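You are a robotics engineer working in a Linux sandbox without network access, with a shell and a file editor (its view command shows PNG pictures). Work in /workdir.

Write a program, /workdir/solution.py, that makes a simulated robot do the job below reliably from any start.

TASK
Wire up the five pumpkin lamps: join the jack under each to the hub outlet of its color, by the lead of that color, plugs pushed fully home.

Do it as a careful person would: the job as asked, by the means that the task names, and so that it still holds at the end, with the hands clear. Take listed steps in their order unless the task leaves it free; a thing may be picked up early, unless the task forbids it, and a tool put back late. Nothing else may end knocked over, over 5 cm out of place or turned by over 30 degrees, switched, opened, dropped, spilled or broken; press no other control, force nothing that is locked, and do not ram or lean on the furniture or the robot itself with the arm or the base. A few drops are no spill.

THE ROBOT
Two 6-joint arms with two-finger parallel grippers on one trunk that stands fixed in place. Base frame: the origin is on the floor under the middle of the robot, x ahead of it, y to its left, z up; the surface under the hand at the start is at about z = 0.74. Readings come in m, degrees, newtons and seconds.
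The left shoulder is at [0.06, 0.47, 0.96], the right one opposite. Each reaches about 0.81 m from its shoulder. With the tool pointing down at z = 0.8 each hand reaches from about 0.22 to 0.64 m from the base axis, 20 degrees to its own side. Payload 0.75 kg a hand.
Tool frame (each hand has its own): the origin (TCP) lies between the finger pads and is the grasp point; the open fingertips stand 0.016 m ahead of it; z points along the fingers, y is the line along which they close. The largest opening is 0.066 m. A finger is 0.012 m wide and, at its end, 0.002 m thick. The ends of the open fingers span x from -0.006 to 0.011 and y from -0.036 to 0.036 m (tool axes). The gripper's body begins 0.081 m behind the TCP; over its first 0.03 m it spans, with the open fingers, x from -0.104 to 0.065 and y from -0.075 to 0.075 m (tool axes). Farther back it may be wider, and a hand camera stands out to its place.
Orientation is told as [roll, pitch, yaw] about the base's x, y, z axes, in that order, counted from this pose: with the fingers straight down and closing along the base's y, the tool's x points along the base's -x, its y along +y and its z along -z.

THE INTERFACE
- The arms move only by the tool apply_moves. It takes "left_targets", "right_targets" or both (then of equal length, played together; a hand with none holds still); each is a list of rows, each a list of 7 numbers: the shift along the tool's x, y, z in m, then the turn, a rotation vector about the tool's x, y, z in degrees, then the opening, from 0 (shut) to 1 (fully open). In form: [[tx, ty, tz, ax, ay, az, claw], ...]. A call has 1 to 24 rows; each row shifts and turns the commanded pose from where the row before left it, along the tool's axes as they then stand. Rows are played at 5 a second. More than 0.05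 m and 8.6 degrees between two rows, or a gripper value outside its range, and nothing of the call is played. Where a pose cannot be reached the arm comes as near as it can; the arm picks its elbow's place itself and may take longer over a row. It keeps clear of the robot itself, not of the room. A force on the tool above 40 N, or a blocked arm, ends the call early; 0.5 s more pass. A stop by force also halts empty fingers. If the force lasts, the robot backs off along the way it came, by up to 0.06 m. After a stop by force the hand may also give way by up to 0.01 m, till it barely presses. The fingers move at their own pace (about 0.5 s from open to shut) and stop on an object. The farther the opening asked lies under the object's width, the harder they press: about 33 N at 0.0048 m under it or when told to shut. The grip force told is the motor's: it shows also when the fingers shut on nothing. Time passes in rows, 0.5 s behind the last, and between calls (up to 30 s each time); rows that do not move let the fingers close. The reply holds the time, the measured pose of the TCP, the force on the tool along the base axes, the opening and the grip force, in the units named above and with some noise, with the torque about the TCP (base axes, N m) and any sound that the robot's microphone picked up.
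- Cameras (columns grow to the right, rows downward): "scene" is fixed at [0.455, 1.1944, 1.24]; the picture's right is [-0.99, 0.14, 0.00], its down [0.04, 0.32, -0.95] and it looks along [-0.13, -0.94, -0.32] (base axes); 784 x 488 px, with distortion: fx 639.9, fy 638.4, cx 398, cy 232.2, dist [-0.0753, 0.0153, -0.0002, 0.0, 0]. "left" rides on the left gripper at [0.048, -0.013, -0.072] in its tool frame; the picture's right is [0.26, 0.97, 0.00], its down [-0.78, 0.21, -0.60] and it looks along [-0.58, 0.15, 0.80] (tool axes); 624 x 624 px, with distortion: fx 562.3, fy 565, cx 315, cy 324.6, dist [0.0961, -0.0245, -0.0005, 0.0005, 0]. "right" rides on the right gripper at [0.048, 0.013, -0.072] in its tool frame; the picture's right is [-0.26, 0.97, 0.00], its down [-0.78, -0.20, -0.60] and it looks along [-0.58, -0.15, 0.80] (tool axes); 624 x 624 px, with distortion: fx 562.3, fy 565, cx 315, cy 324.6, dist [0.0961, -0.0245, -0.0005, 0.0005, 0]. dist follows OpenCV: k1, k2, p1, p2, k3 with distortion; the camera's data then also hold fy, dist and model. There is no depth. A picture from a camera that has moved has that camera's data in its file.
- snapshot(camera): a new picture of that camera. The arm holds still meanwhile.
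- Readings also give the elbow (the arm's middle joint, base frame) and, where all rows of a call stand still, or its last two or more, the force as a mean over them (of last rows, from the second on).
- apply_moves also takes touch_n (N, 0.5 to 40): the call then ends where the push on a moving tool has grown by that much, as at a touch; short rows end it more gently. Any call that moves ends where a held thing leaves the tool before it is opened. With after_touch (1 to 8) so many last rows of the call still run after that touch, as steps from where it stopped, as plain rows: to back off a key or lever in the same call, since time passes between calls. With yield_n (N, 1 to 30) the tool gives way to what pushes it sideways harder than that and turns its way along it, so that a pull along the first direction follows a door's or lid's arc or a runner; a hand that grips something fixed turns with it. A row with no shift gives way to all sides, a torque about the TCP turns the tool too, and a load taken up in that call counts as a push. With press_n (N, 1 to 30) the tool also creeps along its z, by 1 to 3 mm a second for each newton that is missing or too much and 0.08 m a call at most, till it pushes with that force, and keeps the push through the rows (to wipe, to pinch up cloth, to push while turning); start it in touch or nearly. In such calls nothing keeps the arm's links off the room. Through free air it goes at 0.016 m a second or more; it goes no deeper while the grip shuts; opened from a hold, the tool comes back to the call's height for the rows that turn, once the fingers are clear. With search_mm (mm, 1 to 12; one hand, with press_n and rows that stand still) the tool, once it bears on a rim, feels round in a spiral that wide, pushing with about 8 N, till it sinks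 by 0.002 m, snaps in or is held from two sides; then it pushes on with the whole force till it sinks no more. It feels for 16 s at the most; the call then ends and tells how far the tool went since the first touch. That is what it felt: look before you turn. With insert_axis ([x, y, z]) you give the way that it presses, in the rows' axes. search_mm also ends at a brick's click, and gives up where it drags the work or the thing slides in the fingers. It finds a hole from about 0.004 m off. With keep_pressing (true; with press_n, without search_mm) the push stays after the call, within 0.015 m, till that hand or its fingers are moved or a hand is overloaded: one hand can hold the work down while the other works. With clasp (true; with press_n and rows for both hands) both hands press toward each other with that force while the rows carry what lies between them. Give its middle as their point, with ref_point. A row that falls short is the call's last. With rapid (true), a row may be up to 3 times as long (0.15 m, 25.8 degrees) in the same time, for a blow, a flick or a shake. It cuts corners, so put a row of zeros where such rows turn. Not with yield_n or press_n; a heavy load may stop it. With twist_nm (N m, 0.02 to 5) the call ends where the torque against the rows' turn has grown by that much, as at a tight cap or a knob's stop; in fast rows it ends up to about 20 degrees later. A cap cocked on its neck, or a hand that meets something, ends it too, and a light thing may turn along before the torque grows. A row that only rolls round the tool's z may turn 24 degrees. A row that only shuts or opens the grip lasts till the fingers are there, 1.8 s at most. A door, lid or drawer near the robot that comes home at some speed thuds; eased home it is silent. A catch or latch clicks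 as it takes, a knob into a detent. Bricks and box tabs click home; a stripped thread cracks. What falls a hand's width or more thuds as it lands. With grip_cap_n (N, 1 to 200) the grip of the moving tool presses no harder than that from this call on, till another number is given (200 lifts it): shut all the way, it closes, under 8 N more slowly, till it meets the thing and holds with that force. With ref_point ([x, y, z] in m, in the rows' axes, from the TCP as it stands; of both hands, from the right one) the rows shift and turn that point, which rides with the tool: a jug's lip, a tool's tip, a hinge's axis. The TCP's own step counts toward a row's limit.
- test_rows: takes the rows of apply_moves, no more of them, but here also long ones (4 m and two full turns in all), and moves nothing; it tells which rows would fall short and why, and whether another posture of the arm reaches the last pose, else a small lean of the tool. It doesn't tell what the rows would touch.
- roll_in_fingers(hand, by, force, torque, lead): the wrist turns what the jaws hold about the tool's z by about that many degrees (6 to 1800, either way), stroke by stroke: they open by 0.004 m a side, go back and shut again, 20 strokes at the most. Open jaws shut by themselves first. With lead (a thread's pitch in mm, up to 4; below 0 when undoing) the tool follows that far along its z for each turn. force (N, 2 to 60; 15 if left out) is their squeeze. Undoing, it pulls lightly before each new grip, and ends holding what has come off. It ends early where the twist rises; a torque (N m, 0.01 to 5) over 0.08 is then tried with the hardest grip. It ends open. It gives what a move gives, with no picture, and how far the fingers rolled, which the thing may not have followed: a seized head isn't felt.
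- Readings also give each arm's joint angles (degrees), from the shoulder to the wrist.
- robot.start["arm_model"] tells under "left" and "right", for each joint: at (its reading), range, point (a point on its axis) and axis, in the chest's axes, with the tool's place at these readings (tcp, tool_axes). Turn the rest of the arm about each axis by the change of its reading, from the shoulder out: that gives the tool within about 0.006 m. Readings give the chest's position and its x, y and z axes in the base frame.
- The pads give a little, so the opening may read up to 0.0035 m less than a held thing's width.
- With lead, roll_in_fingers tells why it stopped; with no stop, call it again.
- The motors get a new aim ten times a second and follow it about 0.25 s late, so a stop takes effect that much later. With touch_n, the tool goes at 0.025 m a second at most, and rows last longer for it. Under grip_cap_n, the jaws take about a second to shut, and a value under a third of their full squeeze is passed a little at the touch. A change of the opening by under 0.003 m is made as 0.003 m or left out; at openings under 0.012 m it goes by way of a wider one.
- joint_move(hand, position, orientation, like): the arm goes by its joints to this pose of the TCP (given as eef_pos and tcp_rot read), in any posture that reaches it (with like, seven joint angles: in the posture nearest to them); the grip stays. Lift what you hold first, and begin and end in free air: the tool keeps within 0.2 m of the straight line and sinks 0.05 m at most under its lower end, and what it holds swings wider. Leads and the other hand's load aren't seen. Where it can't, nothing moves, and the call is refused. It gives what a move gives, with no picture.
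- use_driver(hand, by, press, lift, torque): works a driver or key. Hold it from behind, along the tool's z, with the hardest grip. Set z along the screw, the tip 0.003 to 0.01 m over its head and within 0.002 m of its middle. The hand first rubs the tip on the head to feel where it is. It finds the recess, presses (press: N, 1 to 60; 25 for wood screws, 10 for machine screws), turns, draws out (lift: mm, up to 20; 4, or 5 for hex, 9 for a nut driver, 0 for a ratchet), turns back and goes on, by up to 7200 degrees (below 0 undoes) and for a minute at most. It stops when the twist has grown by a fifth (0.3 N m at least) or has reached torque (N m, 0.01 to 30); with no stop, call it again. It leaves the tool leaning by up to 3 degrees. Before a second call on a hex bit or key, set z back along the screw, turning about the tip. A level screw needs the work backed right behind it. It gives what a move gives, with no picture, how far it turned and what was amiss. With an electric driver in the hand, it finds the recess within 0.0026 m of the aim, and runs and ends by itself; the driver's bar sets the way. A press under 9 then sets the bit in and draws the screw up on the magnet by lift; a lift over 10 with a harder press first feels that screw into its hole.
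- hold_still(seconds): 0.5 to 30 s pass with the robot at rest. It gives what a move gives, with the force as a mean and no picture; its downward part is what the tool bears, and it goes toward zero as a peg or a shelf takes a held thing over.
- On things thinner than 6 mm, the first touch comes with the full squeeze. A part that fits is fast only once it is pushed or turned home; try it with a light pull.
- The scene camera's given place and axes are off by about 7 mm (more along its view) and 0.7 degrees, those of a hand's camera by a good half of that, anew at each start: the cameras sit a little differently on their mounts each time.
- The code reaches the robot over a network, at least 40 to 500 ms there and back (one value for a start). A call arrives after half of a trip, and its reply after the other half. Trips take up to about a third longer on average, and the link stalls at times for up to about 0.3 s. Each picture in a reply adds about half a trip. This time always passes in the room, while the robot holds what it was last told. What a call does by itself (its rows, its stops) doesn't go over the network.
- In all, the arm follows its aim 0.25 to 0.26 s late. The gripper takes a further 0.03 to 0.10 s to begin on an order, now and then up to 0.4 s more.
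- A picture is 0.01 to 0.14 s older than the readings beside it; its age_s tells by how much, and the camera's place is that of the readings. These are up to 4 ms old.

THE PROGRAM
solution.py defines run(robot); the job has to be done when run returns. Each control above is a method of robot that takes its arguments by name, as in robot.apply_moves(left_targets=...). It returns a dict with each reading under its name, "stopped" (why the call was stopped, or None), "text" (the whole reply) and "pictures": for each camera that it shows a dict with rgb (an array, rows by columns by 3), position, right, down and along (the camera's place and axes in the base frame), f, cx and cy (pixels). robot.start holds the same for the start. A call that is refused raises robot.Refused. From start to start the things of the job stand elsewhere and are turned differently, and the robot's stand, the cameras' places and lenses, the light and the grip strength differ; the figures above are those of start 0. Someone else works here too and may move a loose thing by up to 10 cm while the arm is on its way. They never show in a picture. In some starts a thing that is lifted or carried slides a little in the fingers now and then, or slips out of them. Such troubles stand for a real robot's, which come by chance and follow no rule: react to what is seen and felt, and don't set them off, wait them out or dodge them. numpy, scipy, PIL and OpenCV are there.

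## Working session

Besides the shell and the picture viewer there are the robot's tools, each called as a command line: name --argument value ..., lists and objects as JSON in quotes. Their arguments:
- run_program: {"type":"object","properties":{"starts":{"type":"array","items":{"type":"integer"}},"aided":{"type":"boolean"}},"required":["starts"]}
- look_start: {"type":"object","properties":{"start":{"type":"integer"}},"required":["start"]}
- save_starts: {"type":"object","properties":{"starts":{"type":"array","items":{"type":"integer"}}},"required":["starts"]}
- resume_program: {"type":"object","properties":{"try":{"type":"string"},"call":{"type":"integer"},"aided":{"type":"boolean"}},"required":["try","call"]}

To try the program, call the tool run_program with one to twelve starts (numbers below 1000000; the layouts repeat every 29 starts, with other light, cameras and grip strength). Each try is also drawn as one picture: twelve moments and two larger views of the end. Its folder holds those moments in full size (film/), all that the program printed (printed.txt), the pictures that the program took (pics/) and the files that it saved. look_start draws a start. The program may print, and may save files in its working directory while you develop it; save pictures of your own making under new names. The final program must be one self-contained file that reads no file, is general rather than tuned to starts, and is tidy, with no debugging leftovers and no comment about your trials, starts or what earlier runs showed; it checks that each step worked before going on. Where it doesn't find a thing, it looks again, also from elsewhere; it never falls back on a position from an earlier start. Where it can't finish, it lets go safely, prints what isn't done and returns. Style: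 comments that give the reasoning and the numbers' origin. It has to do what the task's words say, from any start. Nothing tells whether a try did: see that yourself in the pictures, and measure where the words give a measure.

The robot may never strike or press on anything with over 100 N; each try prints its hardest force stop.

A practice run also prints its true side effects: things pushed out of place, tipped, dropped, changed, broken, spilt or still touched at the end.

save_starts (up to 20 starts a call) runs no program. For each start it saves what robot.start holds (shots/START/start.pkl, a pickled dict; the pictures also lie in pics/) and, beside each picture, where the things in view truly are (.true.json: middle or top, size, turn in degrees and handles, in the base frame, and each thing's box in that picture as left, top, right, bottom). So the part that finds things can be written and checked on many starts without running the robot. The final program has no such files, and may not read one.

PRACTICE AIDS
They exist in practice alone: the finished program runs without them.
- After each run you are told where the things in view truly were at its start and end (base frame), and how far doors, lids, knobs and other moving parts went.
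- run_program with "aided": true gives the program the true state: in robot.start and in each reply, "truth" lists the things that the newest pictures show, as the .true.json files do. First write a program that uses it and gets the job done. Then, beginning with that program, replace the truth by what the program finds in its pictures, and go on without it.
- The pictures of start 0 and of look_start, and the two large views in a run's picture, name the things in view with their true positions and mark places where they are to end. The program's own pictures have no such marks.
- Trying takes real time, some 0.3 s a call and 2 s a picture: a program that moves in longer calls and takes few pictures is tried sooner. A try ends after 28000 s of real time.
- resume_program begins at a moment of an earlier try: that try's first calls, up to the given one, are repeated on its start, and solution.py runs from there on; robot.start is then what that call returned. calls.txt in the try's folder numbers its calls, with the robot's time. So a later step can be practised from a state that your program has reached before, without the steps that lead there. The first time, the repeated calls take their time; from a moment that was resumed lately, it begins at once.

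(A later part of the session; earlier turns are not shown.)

View /workdir/viz/g.png

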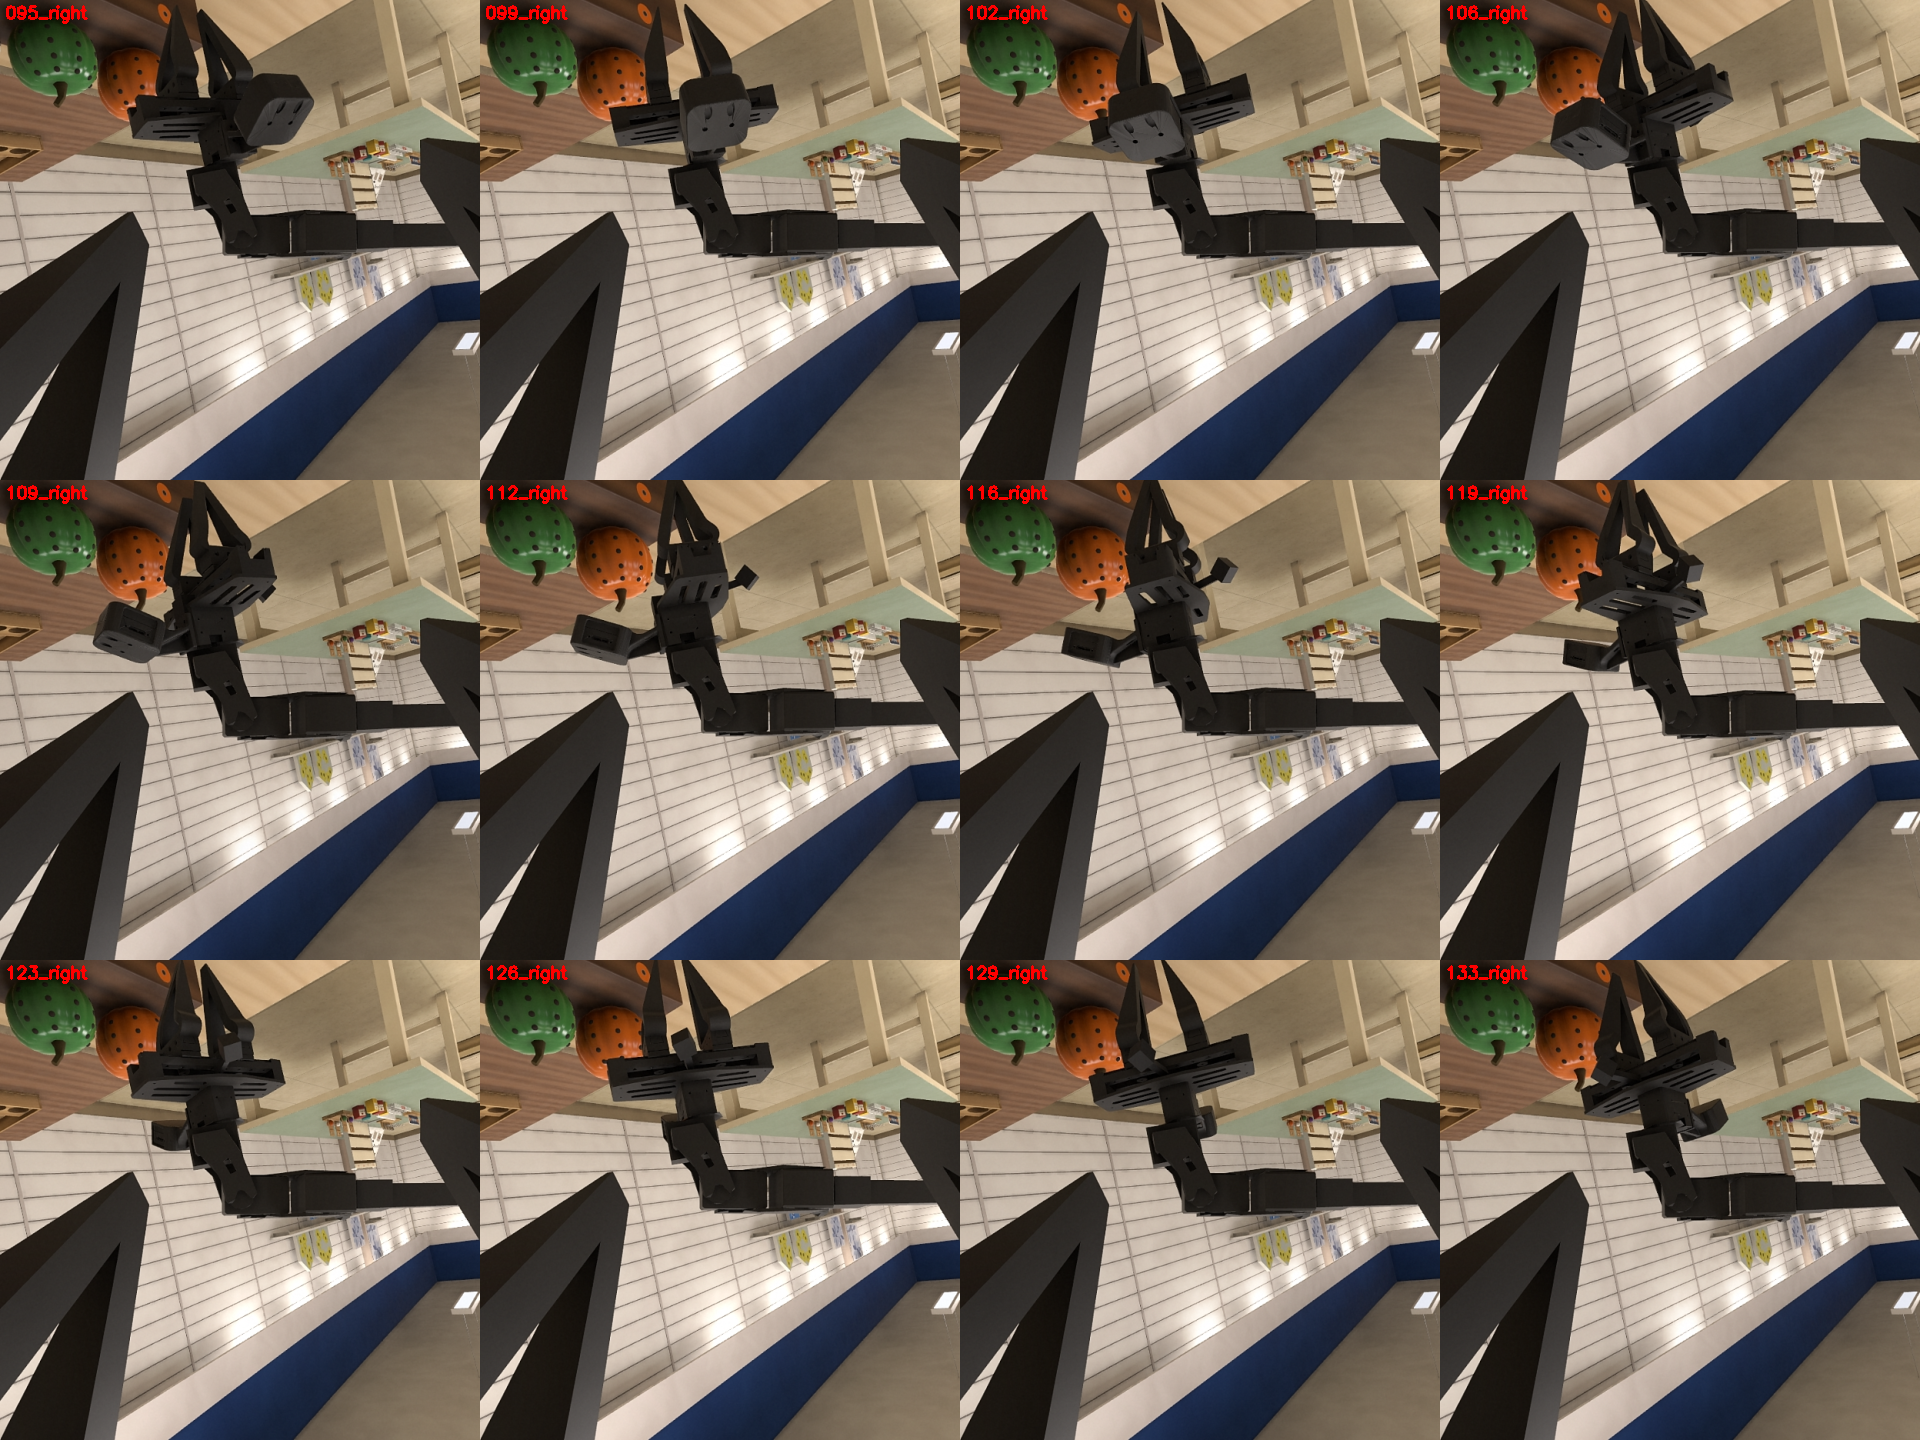

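```bash
cd /workdir; wc -l src/* dev/*.py; cat src/10_base.py
```

```text
  368 src/10_base.py
  209 src/20_plug.py
  105 src/25_close.py
  107 src/30_arm.py
   94 src/40_survey.py
   12 dev/a1.py
   17 dev/a2.py
   58 dev/a3.py
   37 dev/a4.py
    9 dev/a5.py
   77 dev/a6.py
   22 dev/a7.py
   25 dev/b1.py
   19 dev/b2.py
    9 dev/b3.py
   19 dev/b4.py
   26 dev/b5.py
   16 dev/c1.py
    9 dev/c2.py
    5 dev/c3.py
   15 dev/c4.py
   51 dev/hook.py
   74 dev/kin.py
    4 dev/load.py
   52 dev/vis.py
 1439 total
import numpy as np
import cv2
from scipy.ndimage import map_coordinates

HANDS = ("left", "right")
SIDE = {"left": 1, "right": -1}
EX, EY, EZ = np.eye(3)
rad = np.radians

TABLE_Z = 0.74
RING_R = 0.013
# Ring middles in the frame of the fixture (origin: the hub's middle outlet, x into the holes):
# five outlets at a pitch of 48 mm, and five jacks at 130 mm, 59 mm behind and 54 mm above them.
SLOTS = np.array([[0, 0.048 * i, 0] for i in range(-2, 3)]
                 + [[0.0594, 0.130 * i, 0.0543] for i in range(-2, 3)])
OUTLET_Z = TABLE_Z + 0.030


# ---------------------------------------------------------------- geometry

def unit(v):
    return v / np.linalg.norm(v, axis=-1, keepdims=True)


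def turn(v):
    """Rotation matrix of a rotation vector."""
    return cv2.Rodrigues(np.asarray(v, float))[0]


def turn_of(R):
    """Rotation vector of a rotation matrix."""
    v = np.array([R[2, 1] - R[1, 2], R[0, 2] - R[2, 0], R[1, 0] - R[0, 1]]) / 2
    s, c = np.linalg.norm(v), (np.trace(R) - 1) / 2
    if s < 1e-4:
        return v if c > 0 else cv2.Rodrigues(R)[0].ravel()
    return v / s * np.arctan2(s, c)


def rot_x(a):
    c, s = np.cos(a), np.sin(a)
    return np.array([[1, 0, 0], [0, c, -s], [0, s, c]])


def rot_y(a):
    c, s = np.cos(a), np.sin(a)
    return np.array([[c, 0, s], [0, 1, 0], [-s, 0, c]])


def rot_z(a):
    c, s = np.cos(a), np.sin(a)
    return np.array([[c, -s, 0], [s, c, 0], [0, 0, 1]])


def pose(p, R=np.eye(3)):
    M = np.eye(4)
    M[:3, :3], M[:3, 3] = R, p
    return M


def inverse(M):
    return pose(-M[:3, 3] @ M[:3, :3], M[:3, :3].T)


def apply(M, points):
    return np.asarray(points) @ M[:3, :3].T + M[:3, 3]


def shifted(M, d):
    return pose(M[:3, 3] + d, M[:3, :3])


def nearest_rotation(A):
    u, _, vt = np.linalg.svd(A)
    return u @ vt


def angle_between(a, b):
    return np.arctan2(np.linalg.norm(np.cross(a, b)), a @ b)


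DOWN = np.diag([-1.0, 1.0, -1.0])  # the tool's axes at roll = pitch = yaw = 0


def hand_axes(yaw, tilt, lean=0.0):
    """Tool axes facing along yaw, the wrist tilted back by tilt and leaned to the right by lean."""
    return rot_z(yaw) @ rot_x(lean) @ rot_y(-tilt) @ DOWN


def solve(residual, x, step, rounds):
    """Gauss-Newton with Cauchy weights; residual(x) gives (errors, width of the weight for each)."""
    x = np.array(x, float)
    for _ in range(rounds):
        e, width = residual(x)
        J = np.stack([residual(x + d)[0] - e for d in np.eye(len(x)) * step], 1) / step
        w = 1 / (1 + (e / width) ** 2)
        x -= np.linalg.solve(J.T @ (J * w[:, None]) + 1e-6 * np.eye(len(x)), J.T @ (e * w))
    return x


class Chain:
    """Closed-form kinematics of one arm (waist, shoulder, elbow, spherical wrist), from its arm_model."""

    def __init__(self, start, hand):
        model = start["arm_model"][hand]
        chest = np.array(start["chest position"])
        point = np.array(model["point"]) + chest
        self.tool_at_start = pose(np.array(model["tcp"]) + chest, nearest_rotation(np.array(model["tool_axes"]).T))
        self.sign = np.sign(model["axis"][0][2])
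        self.shoulder = point[1]
        at = rad(model["at"])
        self.upper = (rot_z(self.sign * at[0]) @ rot_y(at[1])).T @ (point[3] - point[1]) * [1, 0, 1]
        self.fore = np.linalg.norm(point[5] - point[3])
        self.hand = np.linalg.norm(self.tool_at_start[:3, 3] - point[5])
        self.range = rad(model["range"])[[0, 1, 3, 4, 5, 6]]  # the model's third joint is a dummy

    def forward(self, q):
        R = rot_z(self.sign * q[0]) @ rot_y(q[1])
        p = self.shoulder + R @ self.upper
        R = R @ rot_y(q[2])
        p = p + R[:, 2] * self.fore
        R = R @ rot_z(self.sign * q[3]) @ rot_y(q[4]) @ rot_z(self.sign * q[5])
        return pose(p + R[:, 2] * self.hand, R)

    def backward(self, M):
        """Joint angles with the elbow up and the wrist bent down, or None out of reach."""
        w = M[:3, 3] - M[:3, 2] * self.hand - self.shoulder
        a, kink = np.linalg.norm(self.upper), np.arctan2(self.upper[0], self.upper[2])
        c = (w @ w - a * a - self.fore ** 2) / (2 * a * self.fore)
        if abs(c) > 1:
            return None
        bend = np.arccos(c)
        waist = np.arctan2(w[1], w[0])
        lift = np.arctan2(np.hypot(w[0], w[1]), w[2]) - np.arctan2(self.fore * np.sin(bend), a + self.fore * c)
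        W = (rot_z(waist) @ rot_y(lift + bend)).T @ M[:3, :3]
        return np.array([self.sign * waist, lift - kink, bend + kink, self.sign * np.arctan2(W[1, 2], W[0, 2]),
                         np.arccos(np.clip(W[2, 2], -1, 1)), self.sign * np.arctan2(W[2, 1], -W[2, 0])])


# ---------------------------------------------------------------- pictures

class Picture:
    """A camera's picture with its lens model; `told` is the camera's pose by the readings."""

    def __init__(self, data):
        self.rgb = np.ascontiguousarray(data["rgb"], np.float32)
        self.K = np.array([[data["f"], 0, data["cx"]], [0, data.get("fy", data["f"]), data["cy"]], [0, 0, 1.0]])
        self.dist = np.array(data.get("dist", np.zeros(5)), float)
        self.told = pose(data["position"], nearest_rotation(np.array([data["right"], data["down"], data["along"]]).T))

    def project(self, points, camera):
        c = (np.asarray(points) - camera[:3, 3]) @ camera[:3, :3]
        z = np.maximum(c[..., 2], 1e-3)
        x, y = c[..., 0] / z, c[..., 1] / z
        r = np.minimum(x * x + y * y, 1.5)  # the lens polynomial folds back far outside the picture
        k1, k2, p1, p2, k3 = self.dist
        g = 1 + r * (k1 + r * (k2 + r * k3))
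        u, v = x * g + 2 * p1 * x * y + p2 * (r + 2 * x * x), y * g + p1 * (r + 2 * y * y) + 2 * p2 * x * y
        return np.stack([self.K[0, 0] * u + self.K[0, 2], self.K[1, 1] * v + self.K[1, 2]], -1)

    def rays(self, pixels):
        """Camera-frame rays with z = 1."""
        n = cv2.undistortPoints(np.asarray(pixels, float).reshape(-1, 1, 2), self.K, self.dist)[:, 0]
        return np.c_[n, np.ones(len(n))]

    def inside(self, pixels, margin=2):
        h, w = self.rgb.shape[:2]
        u, v = pixels[..., 0], pixels[..., 1]
        return (u >= margin) & (v >= margin) & (u < w - 1 - margin) & (v < h - 1 - margin)


def sample(image, pixels):
    at = [pixels[..., 1], pixels[..., 0]]
    if image.ndim == 2:
        return map_coordinates(image, at, order=1, mode="nearest")
    return np.stack([sample(image[..., k], pixels) for k in range(image.shape[2])], -1)


def strongest_fall(profiles, steps):
    """Place (to a fraction of a step) and steepness of the sharpest drop in each row."""
    slope = cv2.GaussianBlur(-np.gradient(profiles, axis=1).astype(np.float32), (9, 1), 1.6)
    i, k = np.arange(len(slope)), np.clip(slope.argmax(1), 1, len(steps) - 2)
    a, b, c = slope[i, k - 1], slope[i, k], slope[i, k + 1]
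    part = np.clip((a - c) / np.minimum(2 * (a - 2 * b + c), -1e-6), -1, 1)
    return steps[k] + part * (steps[1] - steps[0]), b


AROUND = np.linspace(0, 2 * np.pi, 48, endpoint=False)
RING = RING_R * np.stack([0 * AROUND, np.cos(AROUND), np.sin(AROUND)], 1)


def ellipse_points(ellipse, t, scale=1.0):
    (cx, cy), (a, b), tilt = ellipse
    x, y, c, s = a / 2 * np.cos(t) * scale, b / 2 * np.sin(t) * scale, np.cos(rad(tilt)), np.sin(rad(tilt))
    return np.stack([cx + x * c - y * s, cy + x * s + y * c], -1)


def ellipse_misfit(ellipse, points):
    centre, (a, b), tilt = ellipse
    x, y = ((points - centre) @ rot_z(rad(tilt))[:2, :2]).T
    return np.abs(1 - 1 / np.maximum(np.hypot(2 * x / a, 2 * y / b), 1e-6)) * np.hypot(x, y)


def middle_and_size(outline):
    """Centroid and equal-area radius of closed outlines, shape (..., n, 2)."""
    x, y = outline[..., 0], outline[..., 1]
    x1, y1 = np.roll(x, -1, -1), np.roll(y, -1, -1)
    cross = x * y1 - x1 * y
    area = cross.sum(-1) / 2
    return np.stack([((x + x1) * cross).sum(-1) / 6 / area, ((y + y1) * cross).sum(-1) / 6 / area,
                     np.sqrt(np.abs(area) / np.pi)], -1)


def colour_name(rgb):
    """By hue and saturation; the bounds lie midway between the five paints."""
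    hue, saturation, _ = cv2.cvtColor(np.float32([[rgb]]) / 255, cv2.COLOR_RGB2HSV)[0, 0]
    if saturation < 0.33:
        return "white"
    return "orange" if hue < 35 or hue > 345 else "yellow" if hue < 70 else "green" if hue < 180 else "purple"


def find_rings(pic):
    """Whole rings: evenly coloured ellipses with a dark hole. Gives (colour, middle and size on the plane z = 1)."""
    smooth = cv2.GaussianBlur(pic.rgb, (0, 0), 0.9)
    found, middles = [], []
    for channel in range(3):
        for level in 22 * 1.23 ** np.arange(10):
            mask = (smooth[..., channel] > level).astype(np.uint8)
            outlines, tree = cv2.findContours(mask, cv2.RETR_CCOMP, cv2.CHAIN_APPROX_NONE)
            for i, outline in enumerate(outlines):
                if not 40 < len(outline) < 900 or tree[0, i, 3] >= 0 or tree[0, i, 2] < 0:
                    continue
                e = cv2.fitEllipse(outline)
                if min(e[1]) < 10 or ellipse_misfit(e, outline[:, 0]).mean() > 0.6:
                    continue
                if any(np.hypot(*np.subtract(e[0], m)) < 6 for m in middles):
                    continue
                paint = sample(smooth, ellipse_points(e, AROUND[:, None], np.array([0.5, 0.65, 0.8]))).reshape(-1, 3)
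                colour = np.median(paint, 0)
                hole = sample(smooth, ellipse_points(e, AROUND, 0.08)).max(-1).min()
                if hole > 0.75 * colour.max() or np.percentile(np.abs(paint - colour).max(1), 85) > 0.2 * colour.max() + 4:
                    continue
                # The edge lies where the colour is half way between the paint and its ground.
                rim = ellipse_points(e, AROUND)
                out = unit(np.roll(rim, -1, 0) - np.roll(rim, 1, 0))[:, ::-1] * [1, -1]
                steps = np.linspace(-3.5, 3.5, 15)
                across = sample(pic.rgb, rim[:, None] + out[:, None] * steps[:, None])
                ground = across[:, -2:].mean(1, keepdims=True)
                gap = across[:, :2].mean(1, keepdims=True) - ground
                share = np.clip(((across - ground) * gap).sum(-1) / ((gap ** 2).sum(-1) + 1e-6), -0.2, 1.2)
                rim = rim + out * (steps[0] + (share[:, 1:] + share[:, :-1]).sum(1) * 0.25)[:, None]
                e = cv2.fitEllipse(rim.astype(np.float32))
                if pic.inside(rim, 3).all() and np.percentile(ellipse_misfit(e, rim), 90) < 0.6:
                    middles.append(e[0])
                    found.append((colour_name(colour), middle_and_size(pic.rays(ellipse_points(e, AROUND))[:, :2])))
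    return found


# Three straight edges of a finger's outline as its hand's camera sees it (back, tip, front), in the
# tool frame, y counted outward from half the opening. Triangulated from pictures at several openings.
FINGER_EDGES = 1e-3 * np.array([[[13.5, 13.25, -10], [8.3, 1.98, 16]],
                                [[8.3, -0.08, 16], [-1.5, -0.14, 16]],
                                [[-1.5, -0.14, 16], [-10.8, 2.44, -10]]])


def finger_outline(pic, mount, width):
    """Pixels along both fingers' edges, and the normals that point off the fingers."""
    share = np.linspace(0.1, 0.9, 10)[:, None]
    points, normals = [], []
    for side in (-1, 1):
        for a, b in (FINGER_EDGES + [0, width / 2, 0]) * [1, side, 1]:
            p = pic.project(a + share * (b - a), mount)
            points.append(p)
            normals.append(np.tile(unit(p[-1] - p[0])[::-1] * [-side, side], (len(p), 1)))
    return np.vstack(points), np.vstack(normals)


def remounted(mount, change):
    return pose(mount[:3, 3] + change[:3], mount[:3, :3] @ turn(change[3:]))


MOUNT_SPREAD = np.array([0.004] * 3 + [0.005] * 3)  # about half of 7 mm and 0.7 degrees, as specified


def find_finger_edges(pic, mount, width):
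    """The dark fingers against the table tell how the camera really sits. Gives edge points and normals."""
    grey = pic.rgb.mean(-1)
    points, normals = finger_outline(pic, mount, width)

    def contrast(change):
        p = finger_outline(pic, remounted(mount, change), width)[0]
        return (sample(grey, p + 7 * normals) - sample(grey, p - 7 * normals)).sum()

    grid = np.arange(-0.014, 0.0141, 0.002)
    change = max((np.r_[mount[:3, :3] @ [a, b, c], 0, 0, 0] for a in grid for b in grid for c in grid[1::4]), key=contrast)
    for reach in (14, 9, 5, 3):
        points, normals = finger_outline(pic, remounted(mount, change), width)
        steps = np.arange(-reach, reach + 0.1, 0.5)
        offset, steep = strongest_fall(-sample(grey, points[:, None] + normals[:, None] * steps[:, None]), steps)
        edges, good = points + normals * offset[:, None], (steep > 3) & pic.inside(points, 5)

        def residual(x):
            e = ((finger_outline(pic, remounted(mount, x), width)[0] - edges) * normals).sum(1)[good]
            return np.r_[e, x / MOUNT_SPREAD], np.r_[np.full(len(e), reach / 5), np.full(6, 1e3)]

        change = solve(residual, change, 1e-6, 3)
    good[good] = np.abs(residual(change)[0][:-6]) < 1
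    return (edges, normals * good[:, None]) if good.mean() > 0.7 else None


class Calibration:
    """What lies between an arm's readings and the room: joint offsets, a shift of its base, the camera's seat."""

    # Expected sizes: the readings are told to be off by some millimetres and 2 to 6 degrees, mostly at the wrist.
    SPREAD = np.r_[rad([1, 0.5, 0.5, 3, 1.5, 3]), 0.005, 0.005, 0.002, MOUNT_SPREAD]

    def __init__(self, start, hand):
        self.chain = Chain(start, hand)
        self.told_mount = inverse(self.chain.tool_at_start) @ Picture(start["pictures"][hand]).told
        self.x = np.zeros(15)
        self.finger_views = []
        self.ring_views = []

    def mount(self, x=None):
        return remounted(self.told_mount, (self.x if x is None else x)[9:])

    def tool(self, q, x=None):
        x = self.x if x is None else x
        return shifted(self.chain.forward(q + x[:6]), x[6:9])

    def camera(self, q, x=None):
        return self.tool(q, x) @ self.mount(x)

    def joints(self, M):
        """The readings at which the tool truly has the pose M."""
        q = self.chain.backward(shifted(M, -self.x[6:9]))
        return None if q is None else q - self.x[:6]

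    def joints_of(self, pic):
        return self.chain.backward(pic.told @ inverse(self.told_mount))

    def errors(self, x, fixture):
        """Misfit of everything this arm's camera has seen, in units of about a pixel."""
        e = [np.zeros(0)]
        for pic, width, edges, normals in self.finger_views:
            e.append(((finger_outline(pic, self.mount(x), width)[0] - edges) * normals).sum(1))
        for q, slots, seen in self.ring_views:
            c = apply(inverse(self.camera(q, x)) @ fixture, SLOTS[slots, None] + RING)
            # Sizes are measured five times finer than the arm repeats its place.
            e.append(((middle_and_size(c[..., :2] / c[..., 2:]) - seen) * 560 * [1, 1, 5]).ravel())
        return np.concatenate(e)


def fixture_pose(f):
    return pose([f[0], f[1], OUTLET_Z], rot_z(f[2]))


def adjust(calibrations, fixture, widths):
    """Fit both arms and the fixture's place (x, y, yaw) to all views together."""
    def residual(x):
        e = np.concatenate([c.errors(x[15 * i:15 * i + 15], fixture_pose(x[30:])) for i, c in enumerate(calibrations)])
        prior = np.r_[x[:30] / np.tile(Calibration.SPREAD, 2), (x[30:] - fixture) / [0.1, 0.1, 0.1]]
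        return np.r_[e, prior], np.r_[np.full(len(e), width), np.full(33, 1e3)]

    x = np.r_[calibrations[0].x, calibrations[1].x, fixture]
    for width in widths:
        x = solve(residual, x, 1e-6, 1)
    calibrations[0].x, calibrations[1].x = x[:15], x[15:30]
    return x[30:]
```

```bash
cd /workdir; cat src/20_plug.py src/25_close.py
```

```text
# ---------------------------------------------------------------- plugs in pictures

COLOURS = ("white", "yellow", "purple", "orange", "green")
# A plug along its axis, counted from the barrel's front face, measured in calibrated pictures.
PIN_L, PIN_R = 0.010, 0.00275
BARREL_L, BARREL_R = 0.026, 0.006
TAIL_L, TAIL_R = 0.036, (0.0042, 0.0026)
CORD_R = 0.0018
LYING_Z = TABLE_Z + BARREL_R


def tints(rgb):
    """log R/G, log B/G and log G: the first two don't change in a shadow."""
    log = np.log(rgb + 3)
    return np.stack([log[..., 0] - log[..., 1], log[..., 2] - log[..., 1], log[..., 1]], -1)


def table_tint(pic, before=None):
    """The bare wood's tint, against which the paints are judged whatever the light and the camera's cast."""
    t = tints(cv2.resize(pic.rgb, None, fx=1 / 6, fy=1 / 6, interpolation=cv2.INTER_AREA)).reshape(-1, 3)
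    usual, slack = ([0.18, -0.31], 0.15) if before is None else (before[:2], 0.08)
    t = t[(np.abs(t[:, :2] - usual) < slack).all(1)]
    if len(t):
        t = t[t[:, 2] > np.percentile(t[:, 2], 90) - 0.6]
    return np.median(t, 0) if len(t) > 800 or (before is None and len(t)) else before


def paint_masks(pic, table):
    """For each colour, how much each pixel looks like it (0 to 1). Relative to the wood, the paints' tints are
    green (-0.6, -0.2), orange (0.5, -0.7), yellow (0, -0.75), purple (0.3, 0.9) and white (-0.12, 0.21)."""
    red, blue, light = np.moveaxis(tints(cv2.GaussianBlur(pic.rgb, (0, 0), 1.0)) - np.float32(table), -1, 0)

    def over(x, level, soft):
        return np.clip((x - level) / soft + 0.5, 0, 1)

    return {
        "green": over(-red, 0.32, 0.25) * over(-blue, -0.15, 0.1) * over(light, -1.9, 0.4),
        "orange": over(red, 0.3, 0.16) * over(-blue, 0.35, 0.25) * over(light, -1.6, 0.4),
        "yellow": over(-blue, 0.42, 0.3) * over(-np.abs(red - 0.02), -0.22, 0.1) * over(light, -1.1, 0.4),
        "purple": over(blue, 0.5, 0.3) * over(red, 0.05, 0.1) * over(light, -2.2, 0.4),
        "white": (over(blue - 0.6 * red, 0.14, 0.12) * over(-blue, -0.45, 0.1) * over(-np.abs(red + 0.1), -0.16, 0.08)
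                  * over(light, -0.65, 0.3)),
    }


def direction(yaw, pitch=0.0):
    return np.array([np.cos(yaw) * np.cos(pitch), np.sin(yaw) * np.cos(pitch), np.sin(pitch)])


def plug_frame(face, axis, eye):
    """x along the plug, z toward the eye."""
    side = unit(np.cross(eye - face, axis))
    return pose(face, np.stack([axis, side, np.cross(axis, side)], 1))


def plug_outline(eye, with_tail=True):
    """Points on the painted body's silhouette in the plug's frame, and the silhouette's direction there."""
    def ring(s, r, a):
        return np.stack([s + 0 * a, r * np.sin(a), r * np.cos(a)], 1)

    graze = np.arccos(min(BARREL_R / max(eye[2], 1e-6), 1))
    points, along = [], []
    for a in (-graze, graze):
        s = np.linspace(-BARREL_L + 0.002, -0.001, 12)
        points.append(ring(s, BARREL_R, a + 0 * s))
        along.append(np.tile(-np.sign(a) * EX, (12, 1)))
        if with_tail:
            s = np.linspace(-BARREL_L - 0.001, -TAIL_L + 0.001, 6)
            points.append(ring(s, np.interp(s, [-TAIL_L, -BARREL_L], TAIL_R[::-1]), a + 0 * s))
            along.append(np.tile(-np.sign(a) * EX, (6, 1)))
    # An end that faces away shows its upper rim against the ground, one that faces the eye its lower rim.
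    ends = [(0, BARREL_R, 1, 12), (-BARREL_L + 0.0004, BARREL_R - 0.0003, -1, 12), (-TAIL_L, TAIL_R[1], -1, 8)]
    for s, r, out, n in ends[:2 + with_tail]:
        away = (eye[0] - s) * out < 0
        a = np.linspace(-1.25, 1.25, n) + (0 if away else np.pi)
        points.append(ring(s, r, a))
        along.append(np.stack([0 * a, np.cos(a), -np.sin(a)], 1) * out * (1 if away else -1))
    points, along = np.vstack(points), np.vstack(along)
    # Drop the points that the plug's other parts hide or back.
    ray = unit(points - eye)
    near = points[:, None] + ray[:, None] * np.linspace(-0.02, 0.02, 81)[:, None]
    body = np.interp(near[..., 0], [-0.06, -TAIL_L, -TAIL_L + 1e-4, -BARREL_L, -BARREL_L + 1e-4, -1e-4, 0],
                     [CORD_R + 0.001, CORD_R + 0.001, TAIL_R[1], TAIL_R[0], BARREL_R, BARREL_R, 0])
    free = (np.hypot(near[..., 1], near[..., 2]) > body - 0.0005).all(1)
    return points[free], along[free]


def fit_plug(pic, camera, mask, place, x, spread, reaches, hidden=None):
    """Move the model, place(x) -> (face, axis), onto the edges of the mask; x is kept near 0 by its spread.
    Gives x and the share of the silhouette that was found."""
    x = np.array(x, float)
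    for reach in reaches:
        frame = plug_frame(*place(x), camera[:3, 3])
        points, along = plug_outline(apply(inverse(frame), camera[:3, 3]))
        pixels = pic.project(apply(frame, points), camera)
        normals = unit(pic.project(apply(frame, points + 1e-4 * along), camera) - pixels)[:, ::-1] * [-1, 1]
        steps = np.arange(-reach, reach + 0.1, 0.5 if reach < 8 else 1.0)
        line = pixels[:, None] + normals[:, None] * steps[:, None]
        offset, steep = strongest_fall(sample(mask, line), steps)
        edges = pixels + normals * offset[:, None]
        good = (steep > 0.03) & pic.inside(edges)
        if reach <= 3:
            # The mask tells which edge is the plug's; the picture itself tells its place more finely.
            fine = np.arange(-2.5, 2.6, 0.5)
            rgb = sample(pic.rgb, edges[:, None] + normals[:, None] * fine[:, None])
            gap = unit(rgb[:, :2].mean(1) - rgb[:, -2:].mean(1) + 1e-3)
            edges += normals * strongest_fall((rgb * gap[:, None]).sum(-1), fine)[0][:, None]
        open_view = pic.inside(pixels)
        if hidden is not None:
            open_view &= sample(hidden, pixels) < 0.5
        good &= open_view

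        def residual(y):
            e = ((pic.project(apply(plug_frame(*place(y), camera[:3, 3]), points), camera) - edges) * normals).sum(1)[good]
            return np.r_[e, y / spread], np.r_[np.full(len(e), max(reach / 4, 0.7)), np.full(len(y), 3.0)]

        x = solve(residual, x, 1e-6, 3)
    hit = np.abs(residual(x)[0][:-len(x)]) < 1.3
    return x, hit.sum() / max(open_view.sum(), 0.6 * len(points))


class Plug:
    """A loose plug: the middle of its barrel's front face, and the way its pin points."""

    def __init__(self, colour, face, axis, score=1.0, distance=0.0):
        self.colour, self.face, self.axis, self.score, self.distance = colour, face, axis, score, distance

    @property
    def middle(self):
        return self.face - self.axis * BARREL_L / 2

    @property
    def yaw(self):
        return np.arctan2(self.axis[1], self.axis[0])


def on_plane(pic, camera, pixels, z):
    d = pic.rays(pixels) @ camera[:3, :3].T
    depth = (z - camera[2, 3]) / np.minimum(d[:, 2], -1e-3)
    return camera[:3, 3] + d * depth[:, None], depth


def outline_contrast(pic, camera, mask, face, axis, shifts):
    """Paint just inside less paint just outside of a plug's silhouette, for each shift of the plug."""
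    frame = plug_frame(face, axis, camera[:3, 3])
    points, along = plug_outline(apply(inverse(frame), camera[:3, 3]))
    pixels = pic.project(apply(frame, points), camera)
    normals = unit(pic.project(apply(frame, points + 1e-4 * along), camera) - pixels)[:, ::-1] * [-1, 1]
    normals *= 0.0017 * pic.K[0, 0] / np.linalg.norm(face - camera[:3, 3])
    cord = pic.project(face - axis * (TAIL_L + np.array([[0.001], [0.003], [0.005]])), camera)
    ahead = pic.project(face + axis * (PIN_L + np.array([[0.003], [0.005], [0.007]])), camera)
    moves = (pic.project(face + shifts, camera) - pic.project(face, camera))[:, None]

    def paint(p):
        p = np.clip(p + moves + 0.5, 0, np.array(mask.shape[::-1]) - 1).astype(int)
        return mask[p[..., 1], p[..., 0]].mean(1)

    return paint(pixels - normals) - paint(pixels + normals) + 0.1 * (paint(cord) - paint(ahead))


def find_plugs(pic, camera, masks, may_lie_at, hidden=None, z=LYING_Z):
    """Plugs that lie at about the height z: thick spots of paint, to which the model is then fitted."""
    plugs = []
    for colour, mask in masks.items():
        thick = cv2.distanceTransform(np.pad((mask > 0.5).astype(np.uint8), 1), cv2.DIST_L2, 5)[1:-1, 1:-1]
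        v, u = np.nonzero((thick >= cv2.dilate(thick, np.ones((7, 7)))) & (thick > 4))
        if not len(u):
            continue
        spots, depth = on_plane(pic, camera, np.c_[u, v], z)
        ratio = thick[v, u] * depth / (pic.K[0, 0] * BARREL_R)
        tried = []
        for i in np.argsort(-ratio):
            if not 0.6 < ratio[i] < 1.6 or any(np.linalg.norm(spots[i] - p) < 0.012 for p in tried):
                continue
            if not may_lie_at(spots[i]) or len(tried) > 10:
                continue
            tried.append(spots[i])
            best = (-1,)
            for yaw in rad(np.arange(0, 360, 10)):
                axis, side = direction(yaw), direction(yaw + np.pi / 2)
                shifts = np.array([axis * a + side * b for a in np.arange(0.002, 0.0241, 0.002) for b in (-0.0015, 0, 0.0015)])
                middle = axis * BARREL_L / 2
                contrast = outline_contrast(pic, camera, mask, spots[i] + middle, axis, shifts - middle)
                if contrast.max() > best[0]:
                    best = (contrast.max(), yaw, spots[i] + shifts[contrast.argmax()])
            if best[0] < 0.4:
                continue
            plug = refine_plug(pic, camera, mask, Plug(colour, best[2], direction(best[1])), hidden)
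            if plug.score > 0.5:
                plugs.append(plug)
                tried.append(plug.middle)
    plugs.sort(key=lambda p: -p.score)
    return [p for i, p in enumerate(plugs) if all(np.linalg.norm(p.middle - o.middle) > 0.009 for o in plugs[:i])]


def refine_plug(pic, camera, mask, plug, hidden=None, height_spread=0.0003):
    pitch = np.arcsin(plug.axis[2])

    def place(x):
        axis = direction(plug.yaw + x[3], pitch + x[4])
        return plug.middle + x[:3] + axis * BARREL_L / 2, axis

    distance = np.linalg.norm(plug.middle - camera[:3, 3])
    reach = 0.003 * pic.K[0, 0] / distance
    x, score = fit_plug(pic, camera, mask, place, np.zeros(5), np.array([0.02, 0.02, height_spread, 0.5, 0.03]),
                        [max(reach, 5), max(reach / 2, 4), 3, 3], hidden)
    return Plug(plug.colour, *place(x), score, distance)


# ---------------------------------------------------------------- close views past the fingers

def finger_mask(pic, mount, width, margin=3):
    """1 where a finger fills the picture: the wedge between its back and front edges."""
    mask = np.zeros(pic.rgb.shape[:2], np.uint8)
    (back, tip_back), _, (tip_front, front) = FINGER_EDGES
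    share = np.linspace(0, 1.9, 12)[:, None]
    edge = np.vstack([(tip_back + share * (back - tip_back))[::-1], tip_front + share * (front - tip_front)])
    for side in (-1, 1):
        p = pic.project((edge + [0, width / 2, 0]) * [1, side, 1], mount)
        far = [p[-1] + 9 * (p[-1] - p[-3]), [312 + 3000 * side, 3000], p[0] + 9 * (p[0] - p[2])]
        cv2.fillPoly(mask, [np.int32(np.vstack([p, far]))], 1)
    return cv2.dilate(mask, np.ones((2 * margin + 1,) * 2, np.uint8))


def plug_mask(pic, camera, face, axis, margin=0.001):
    """1 where a plug and the first stretch of its cord show."""
    mask = np.zeros(pic.rgb.shape[:2], np.uint8)
    frame = plug_frame(face, axis, camera[:3, 3])
    for a, b, r in ((0, PIN_L, PIN_R), (-BARREL_L, 0, BARREL_R), (-TAIL_L - 0.02, -BARREL_L, TAIL_R[0])):
        rims = np.vstack([RING * (r + margin) / RING_R + [s, 0, 0] for s in (a - margin, b + margin)])
        cv2.fillPoly(mask, [cv2.convexHull(np.int32(pic.project(apply(frame, rims), camera)))], 1)
    return mask


HOLE_R = 0.0032  # the dark middle of a ring


def fit_rings(pic, camera, fixture, hidden, spread):
    """The shift of the fixture (in its own axes) that lays the visible arcs of all rings and holes on their
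    edges in the picture. Gives the shift, and for each slot the number of edge points that agree."""
    light = np.log(cv2.GaussianBlur(pic.rgb, (0, 0), 0.7) + 8)
    slot = np.repeat(np.arange(len(SLOTS)), 2 * len(RING))
    outer = np.tile(np.repeat([True, False], len(RING)), len(SLOTS))
    radial = np.tile(RING / RING_R, (2 * len(SLOTS), 1))
    points = SLOTS[slot] + radial * np.where(outer, RING_R, HOLE_R)[:, None]
    eye = inverse(fixture) @ camera
    x = np.zeros(3)
    for reach in (14, 8, 4, 3):
        pixels = pic.project(points + x, eye)
        tangent = unit(pic.project(points + x + 1e-4 * np.cross(EX, radial), eye) - pixels + 1e-9)
        normals = tangent[:, ::-1] * [-1, 1]
        normals *= np.sign((normals * (pic.project(points + x + 1e-4 * radial, eye) - pixels)).sum(1))[:, None]
        steps = np.arange(-reach, reach + 0.1, 0.5)
        line = pixels[:, None] + normals[:, None] * steps[:, None]
        # A ring is lighter than its ground, and its hole darker than the ring, in the strongest channel at least.
        profiles = sample(light, line).max(-1) * np.where(outer, 1, -1)[:, None]
        offset, steep = strongest_fall(profiles, steps)
        edges = pixels + normals * offset[:, None]
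        good = ((steep > 0.03) & pic.inside(edges, 3) & (sample(hidden, edges) == 0) & (sample(hidden, pixels) == 0)
                & ((points - eye[:3, 3]) @ eye[:3, 2] > 0.05) & (outer | (reach < 10)))

        def residual(y):
            e = ((pic.project(points[good] + y, eye) - edges[good]) * normals[good]).sum(1)
            return np.r_[e, y / spread], np.r_[np.full(len(e), max(reach / 5, 0.7)), np.full(3, 1e3)]

        x = solve(residual, x, 1e-6, 4)
    e = residual(x)[0][:-3]
    return x, np.bincount(slot[good][np.abs(e) < 1.5], minlength=len(SLOTS))


def ring_mask(pic, camera, fixture, slots, margin=0.002):
    mask = np.zeros(pic.rgb.shape[:2], np.uint8)
    for slot in slots:
        rim = apply(fixture, SLOTS[slot] + RING * (1 + margin / RING_R))
        if (rim[0] - camera[:3, 3]) @ camera[:3, 2] > 0.03:
            cv2.fillPoly(mask, [np.int32(pic.project(rim, camera))], 1)
    return mask


PINCH_Z = 0.0145  # the fingers lean inward, so they bear on a barrel just behind their ends


def held_pose(face, axis):
    """A held plug's frame in the tool's: x along the pin, y as near the tool's y as that allows."""
    y = unit(EY - axis * axis[1])
    return pose(face, np.stack([axis, y, np.cross(axis, y)], 1))


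def fit_held(pic, mount, mask, held, hidden, spread):
    """Where the plug now sits in the fingers, starting from `held`. Between the fingertips it can slide along
    itself and pivot about the line of the pinch, so those two are searched widely. Gives (pose, score)."""
    face, (axis, side, up) = held[:3, 3], held[:3, :3].T
    lever = np.clip((face - [0.003, 0, PINCH_Z]) @ axis, 0.003, BARREL_L)

    def place(x):
        turned = turn(side * x[3] + up * x[4]) @ axis
        return face - axis * lever + side * x[1] + up * x[2] + turned * (lever + x[0]), turned

    best = (-1,)
    for pitch in rad(np.arange(-42, 43, 3)):
        frame = plug_frame(*place([0, 0, 0, pitch, 0]), mount[:3, 3])
        points, along = plug_outline(apply(inverse(frame), mount[:3, 3]))
        for slide in np.arange(-0.012, 0.0121, 0.0015):
            pixels = pic.project(apply(frame, points + [slide, 0, 0]), mount)
            normals = unit(pic.project(apply(frame, points + [slide, 0, 0] + 1e-4 * along), mount) - pixels)[:, ::-1] * [-1, 1]
            free = sample(hidden, pixels) == 0
            contrast = (sample(mask, pixels - 5 * normals) - sample(mask, pixels + 5 * normals))[free]
            value = contrast.sum() / max(len(contrast), 20) - 0.1 * abs(pitch) - 5 * abs(slide)
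            if value > best[0]:
                best = (value, [slide, 0, 0, pitch, 0])
    x, score = fit_plug(pic, mount, mask, place, best[1], spread, [10, 6, 3, 3], hidden)
    return held_pose(*place(x)), score
```

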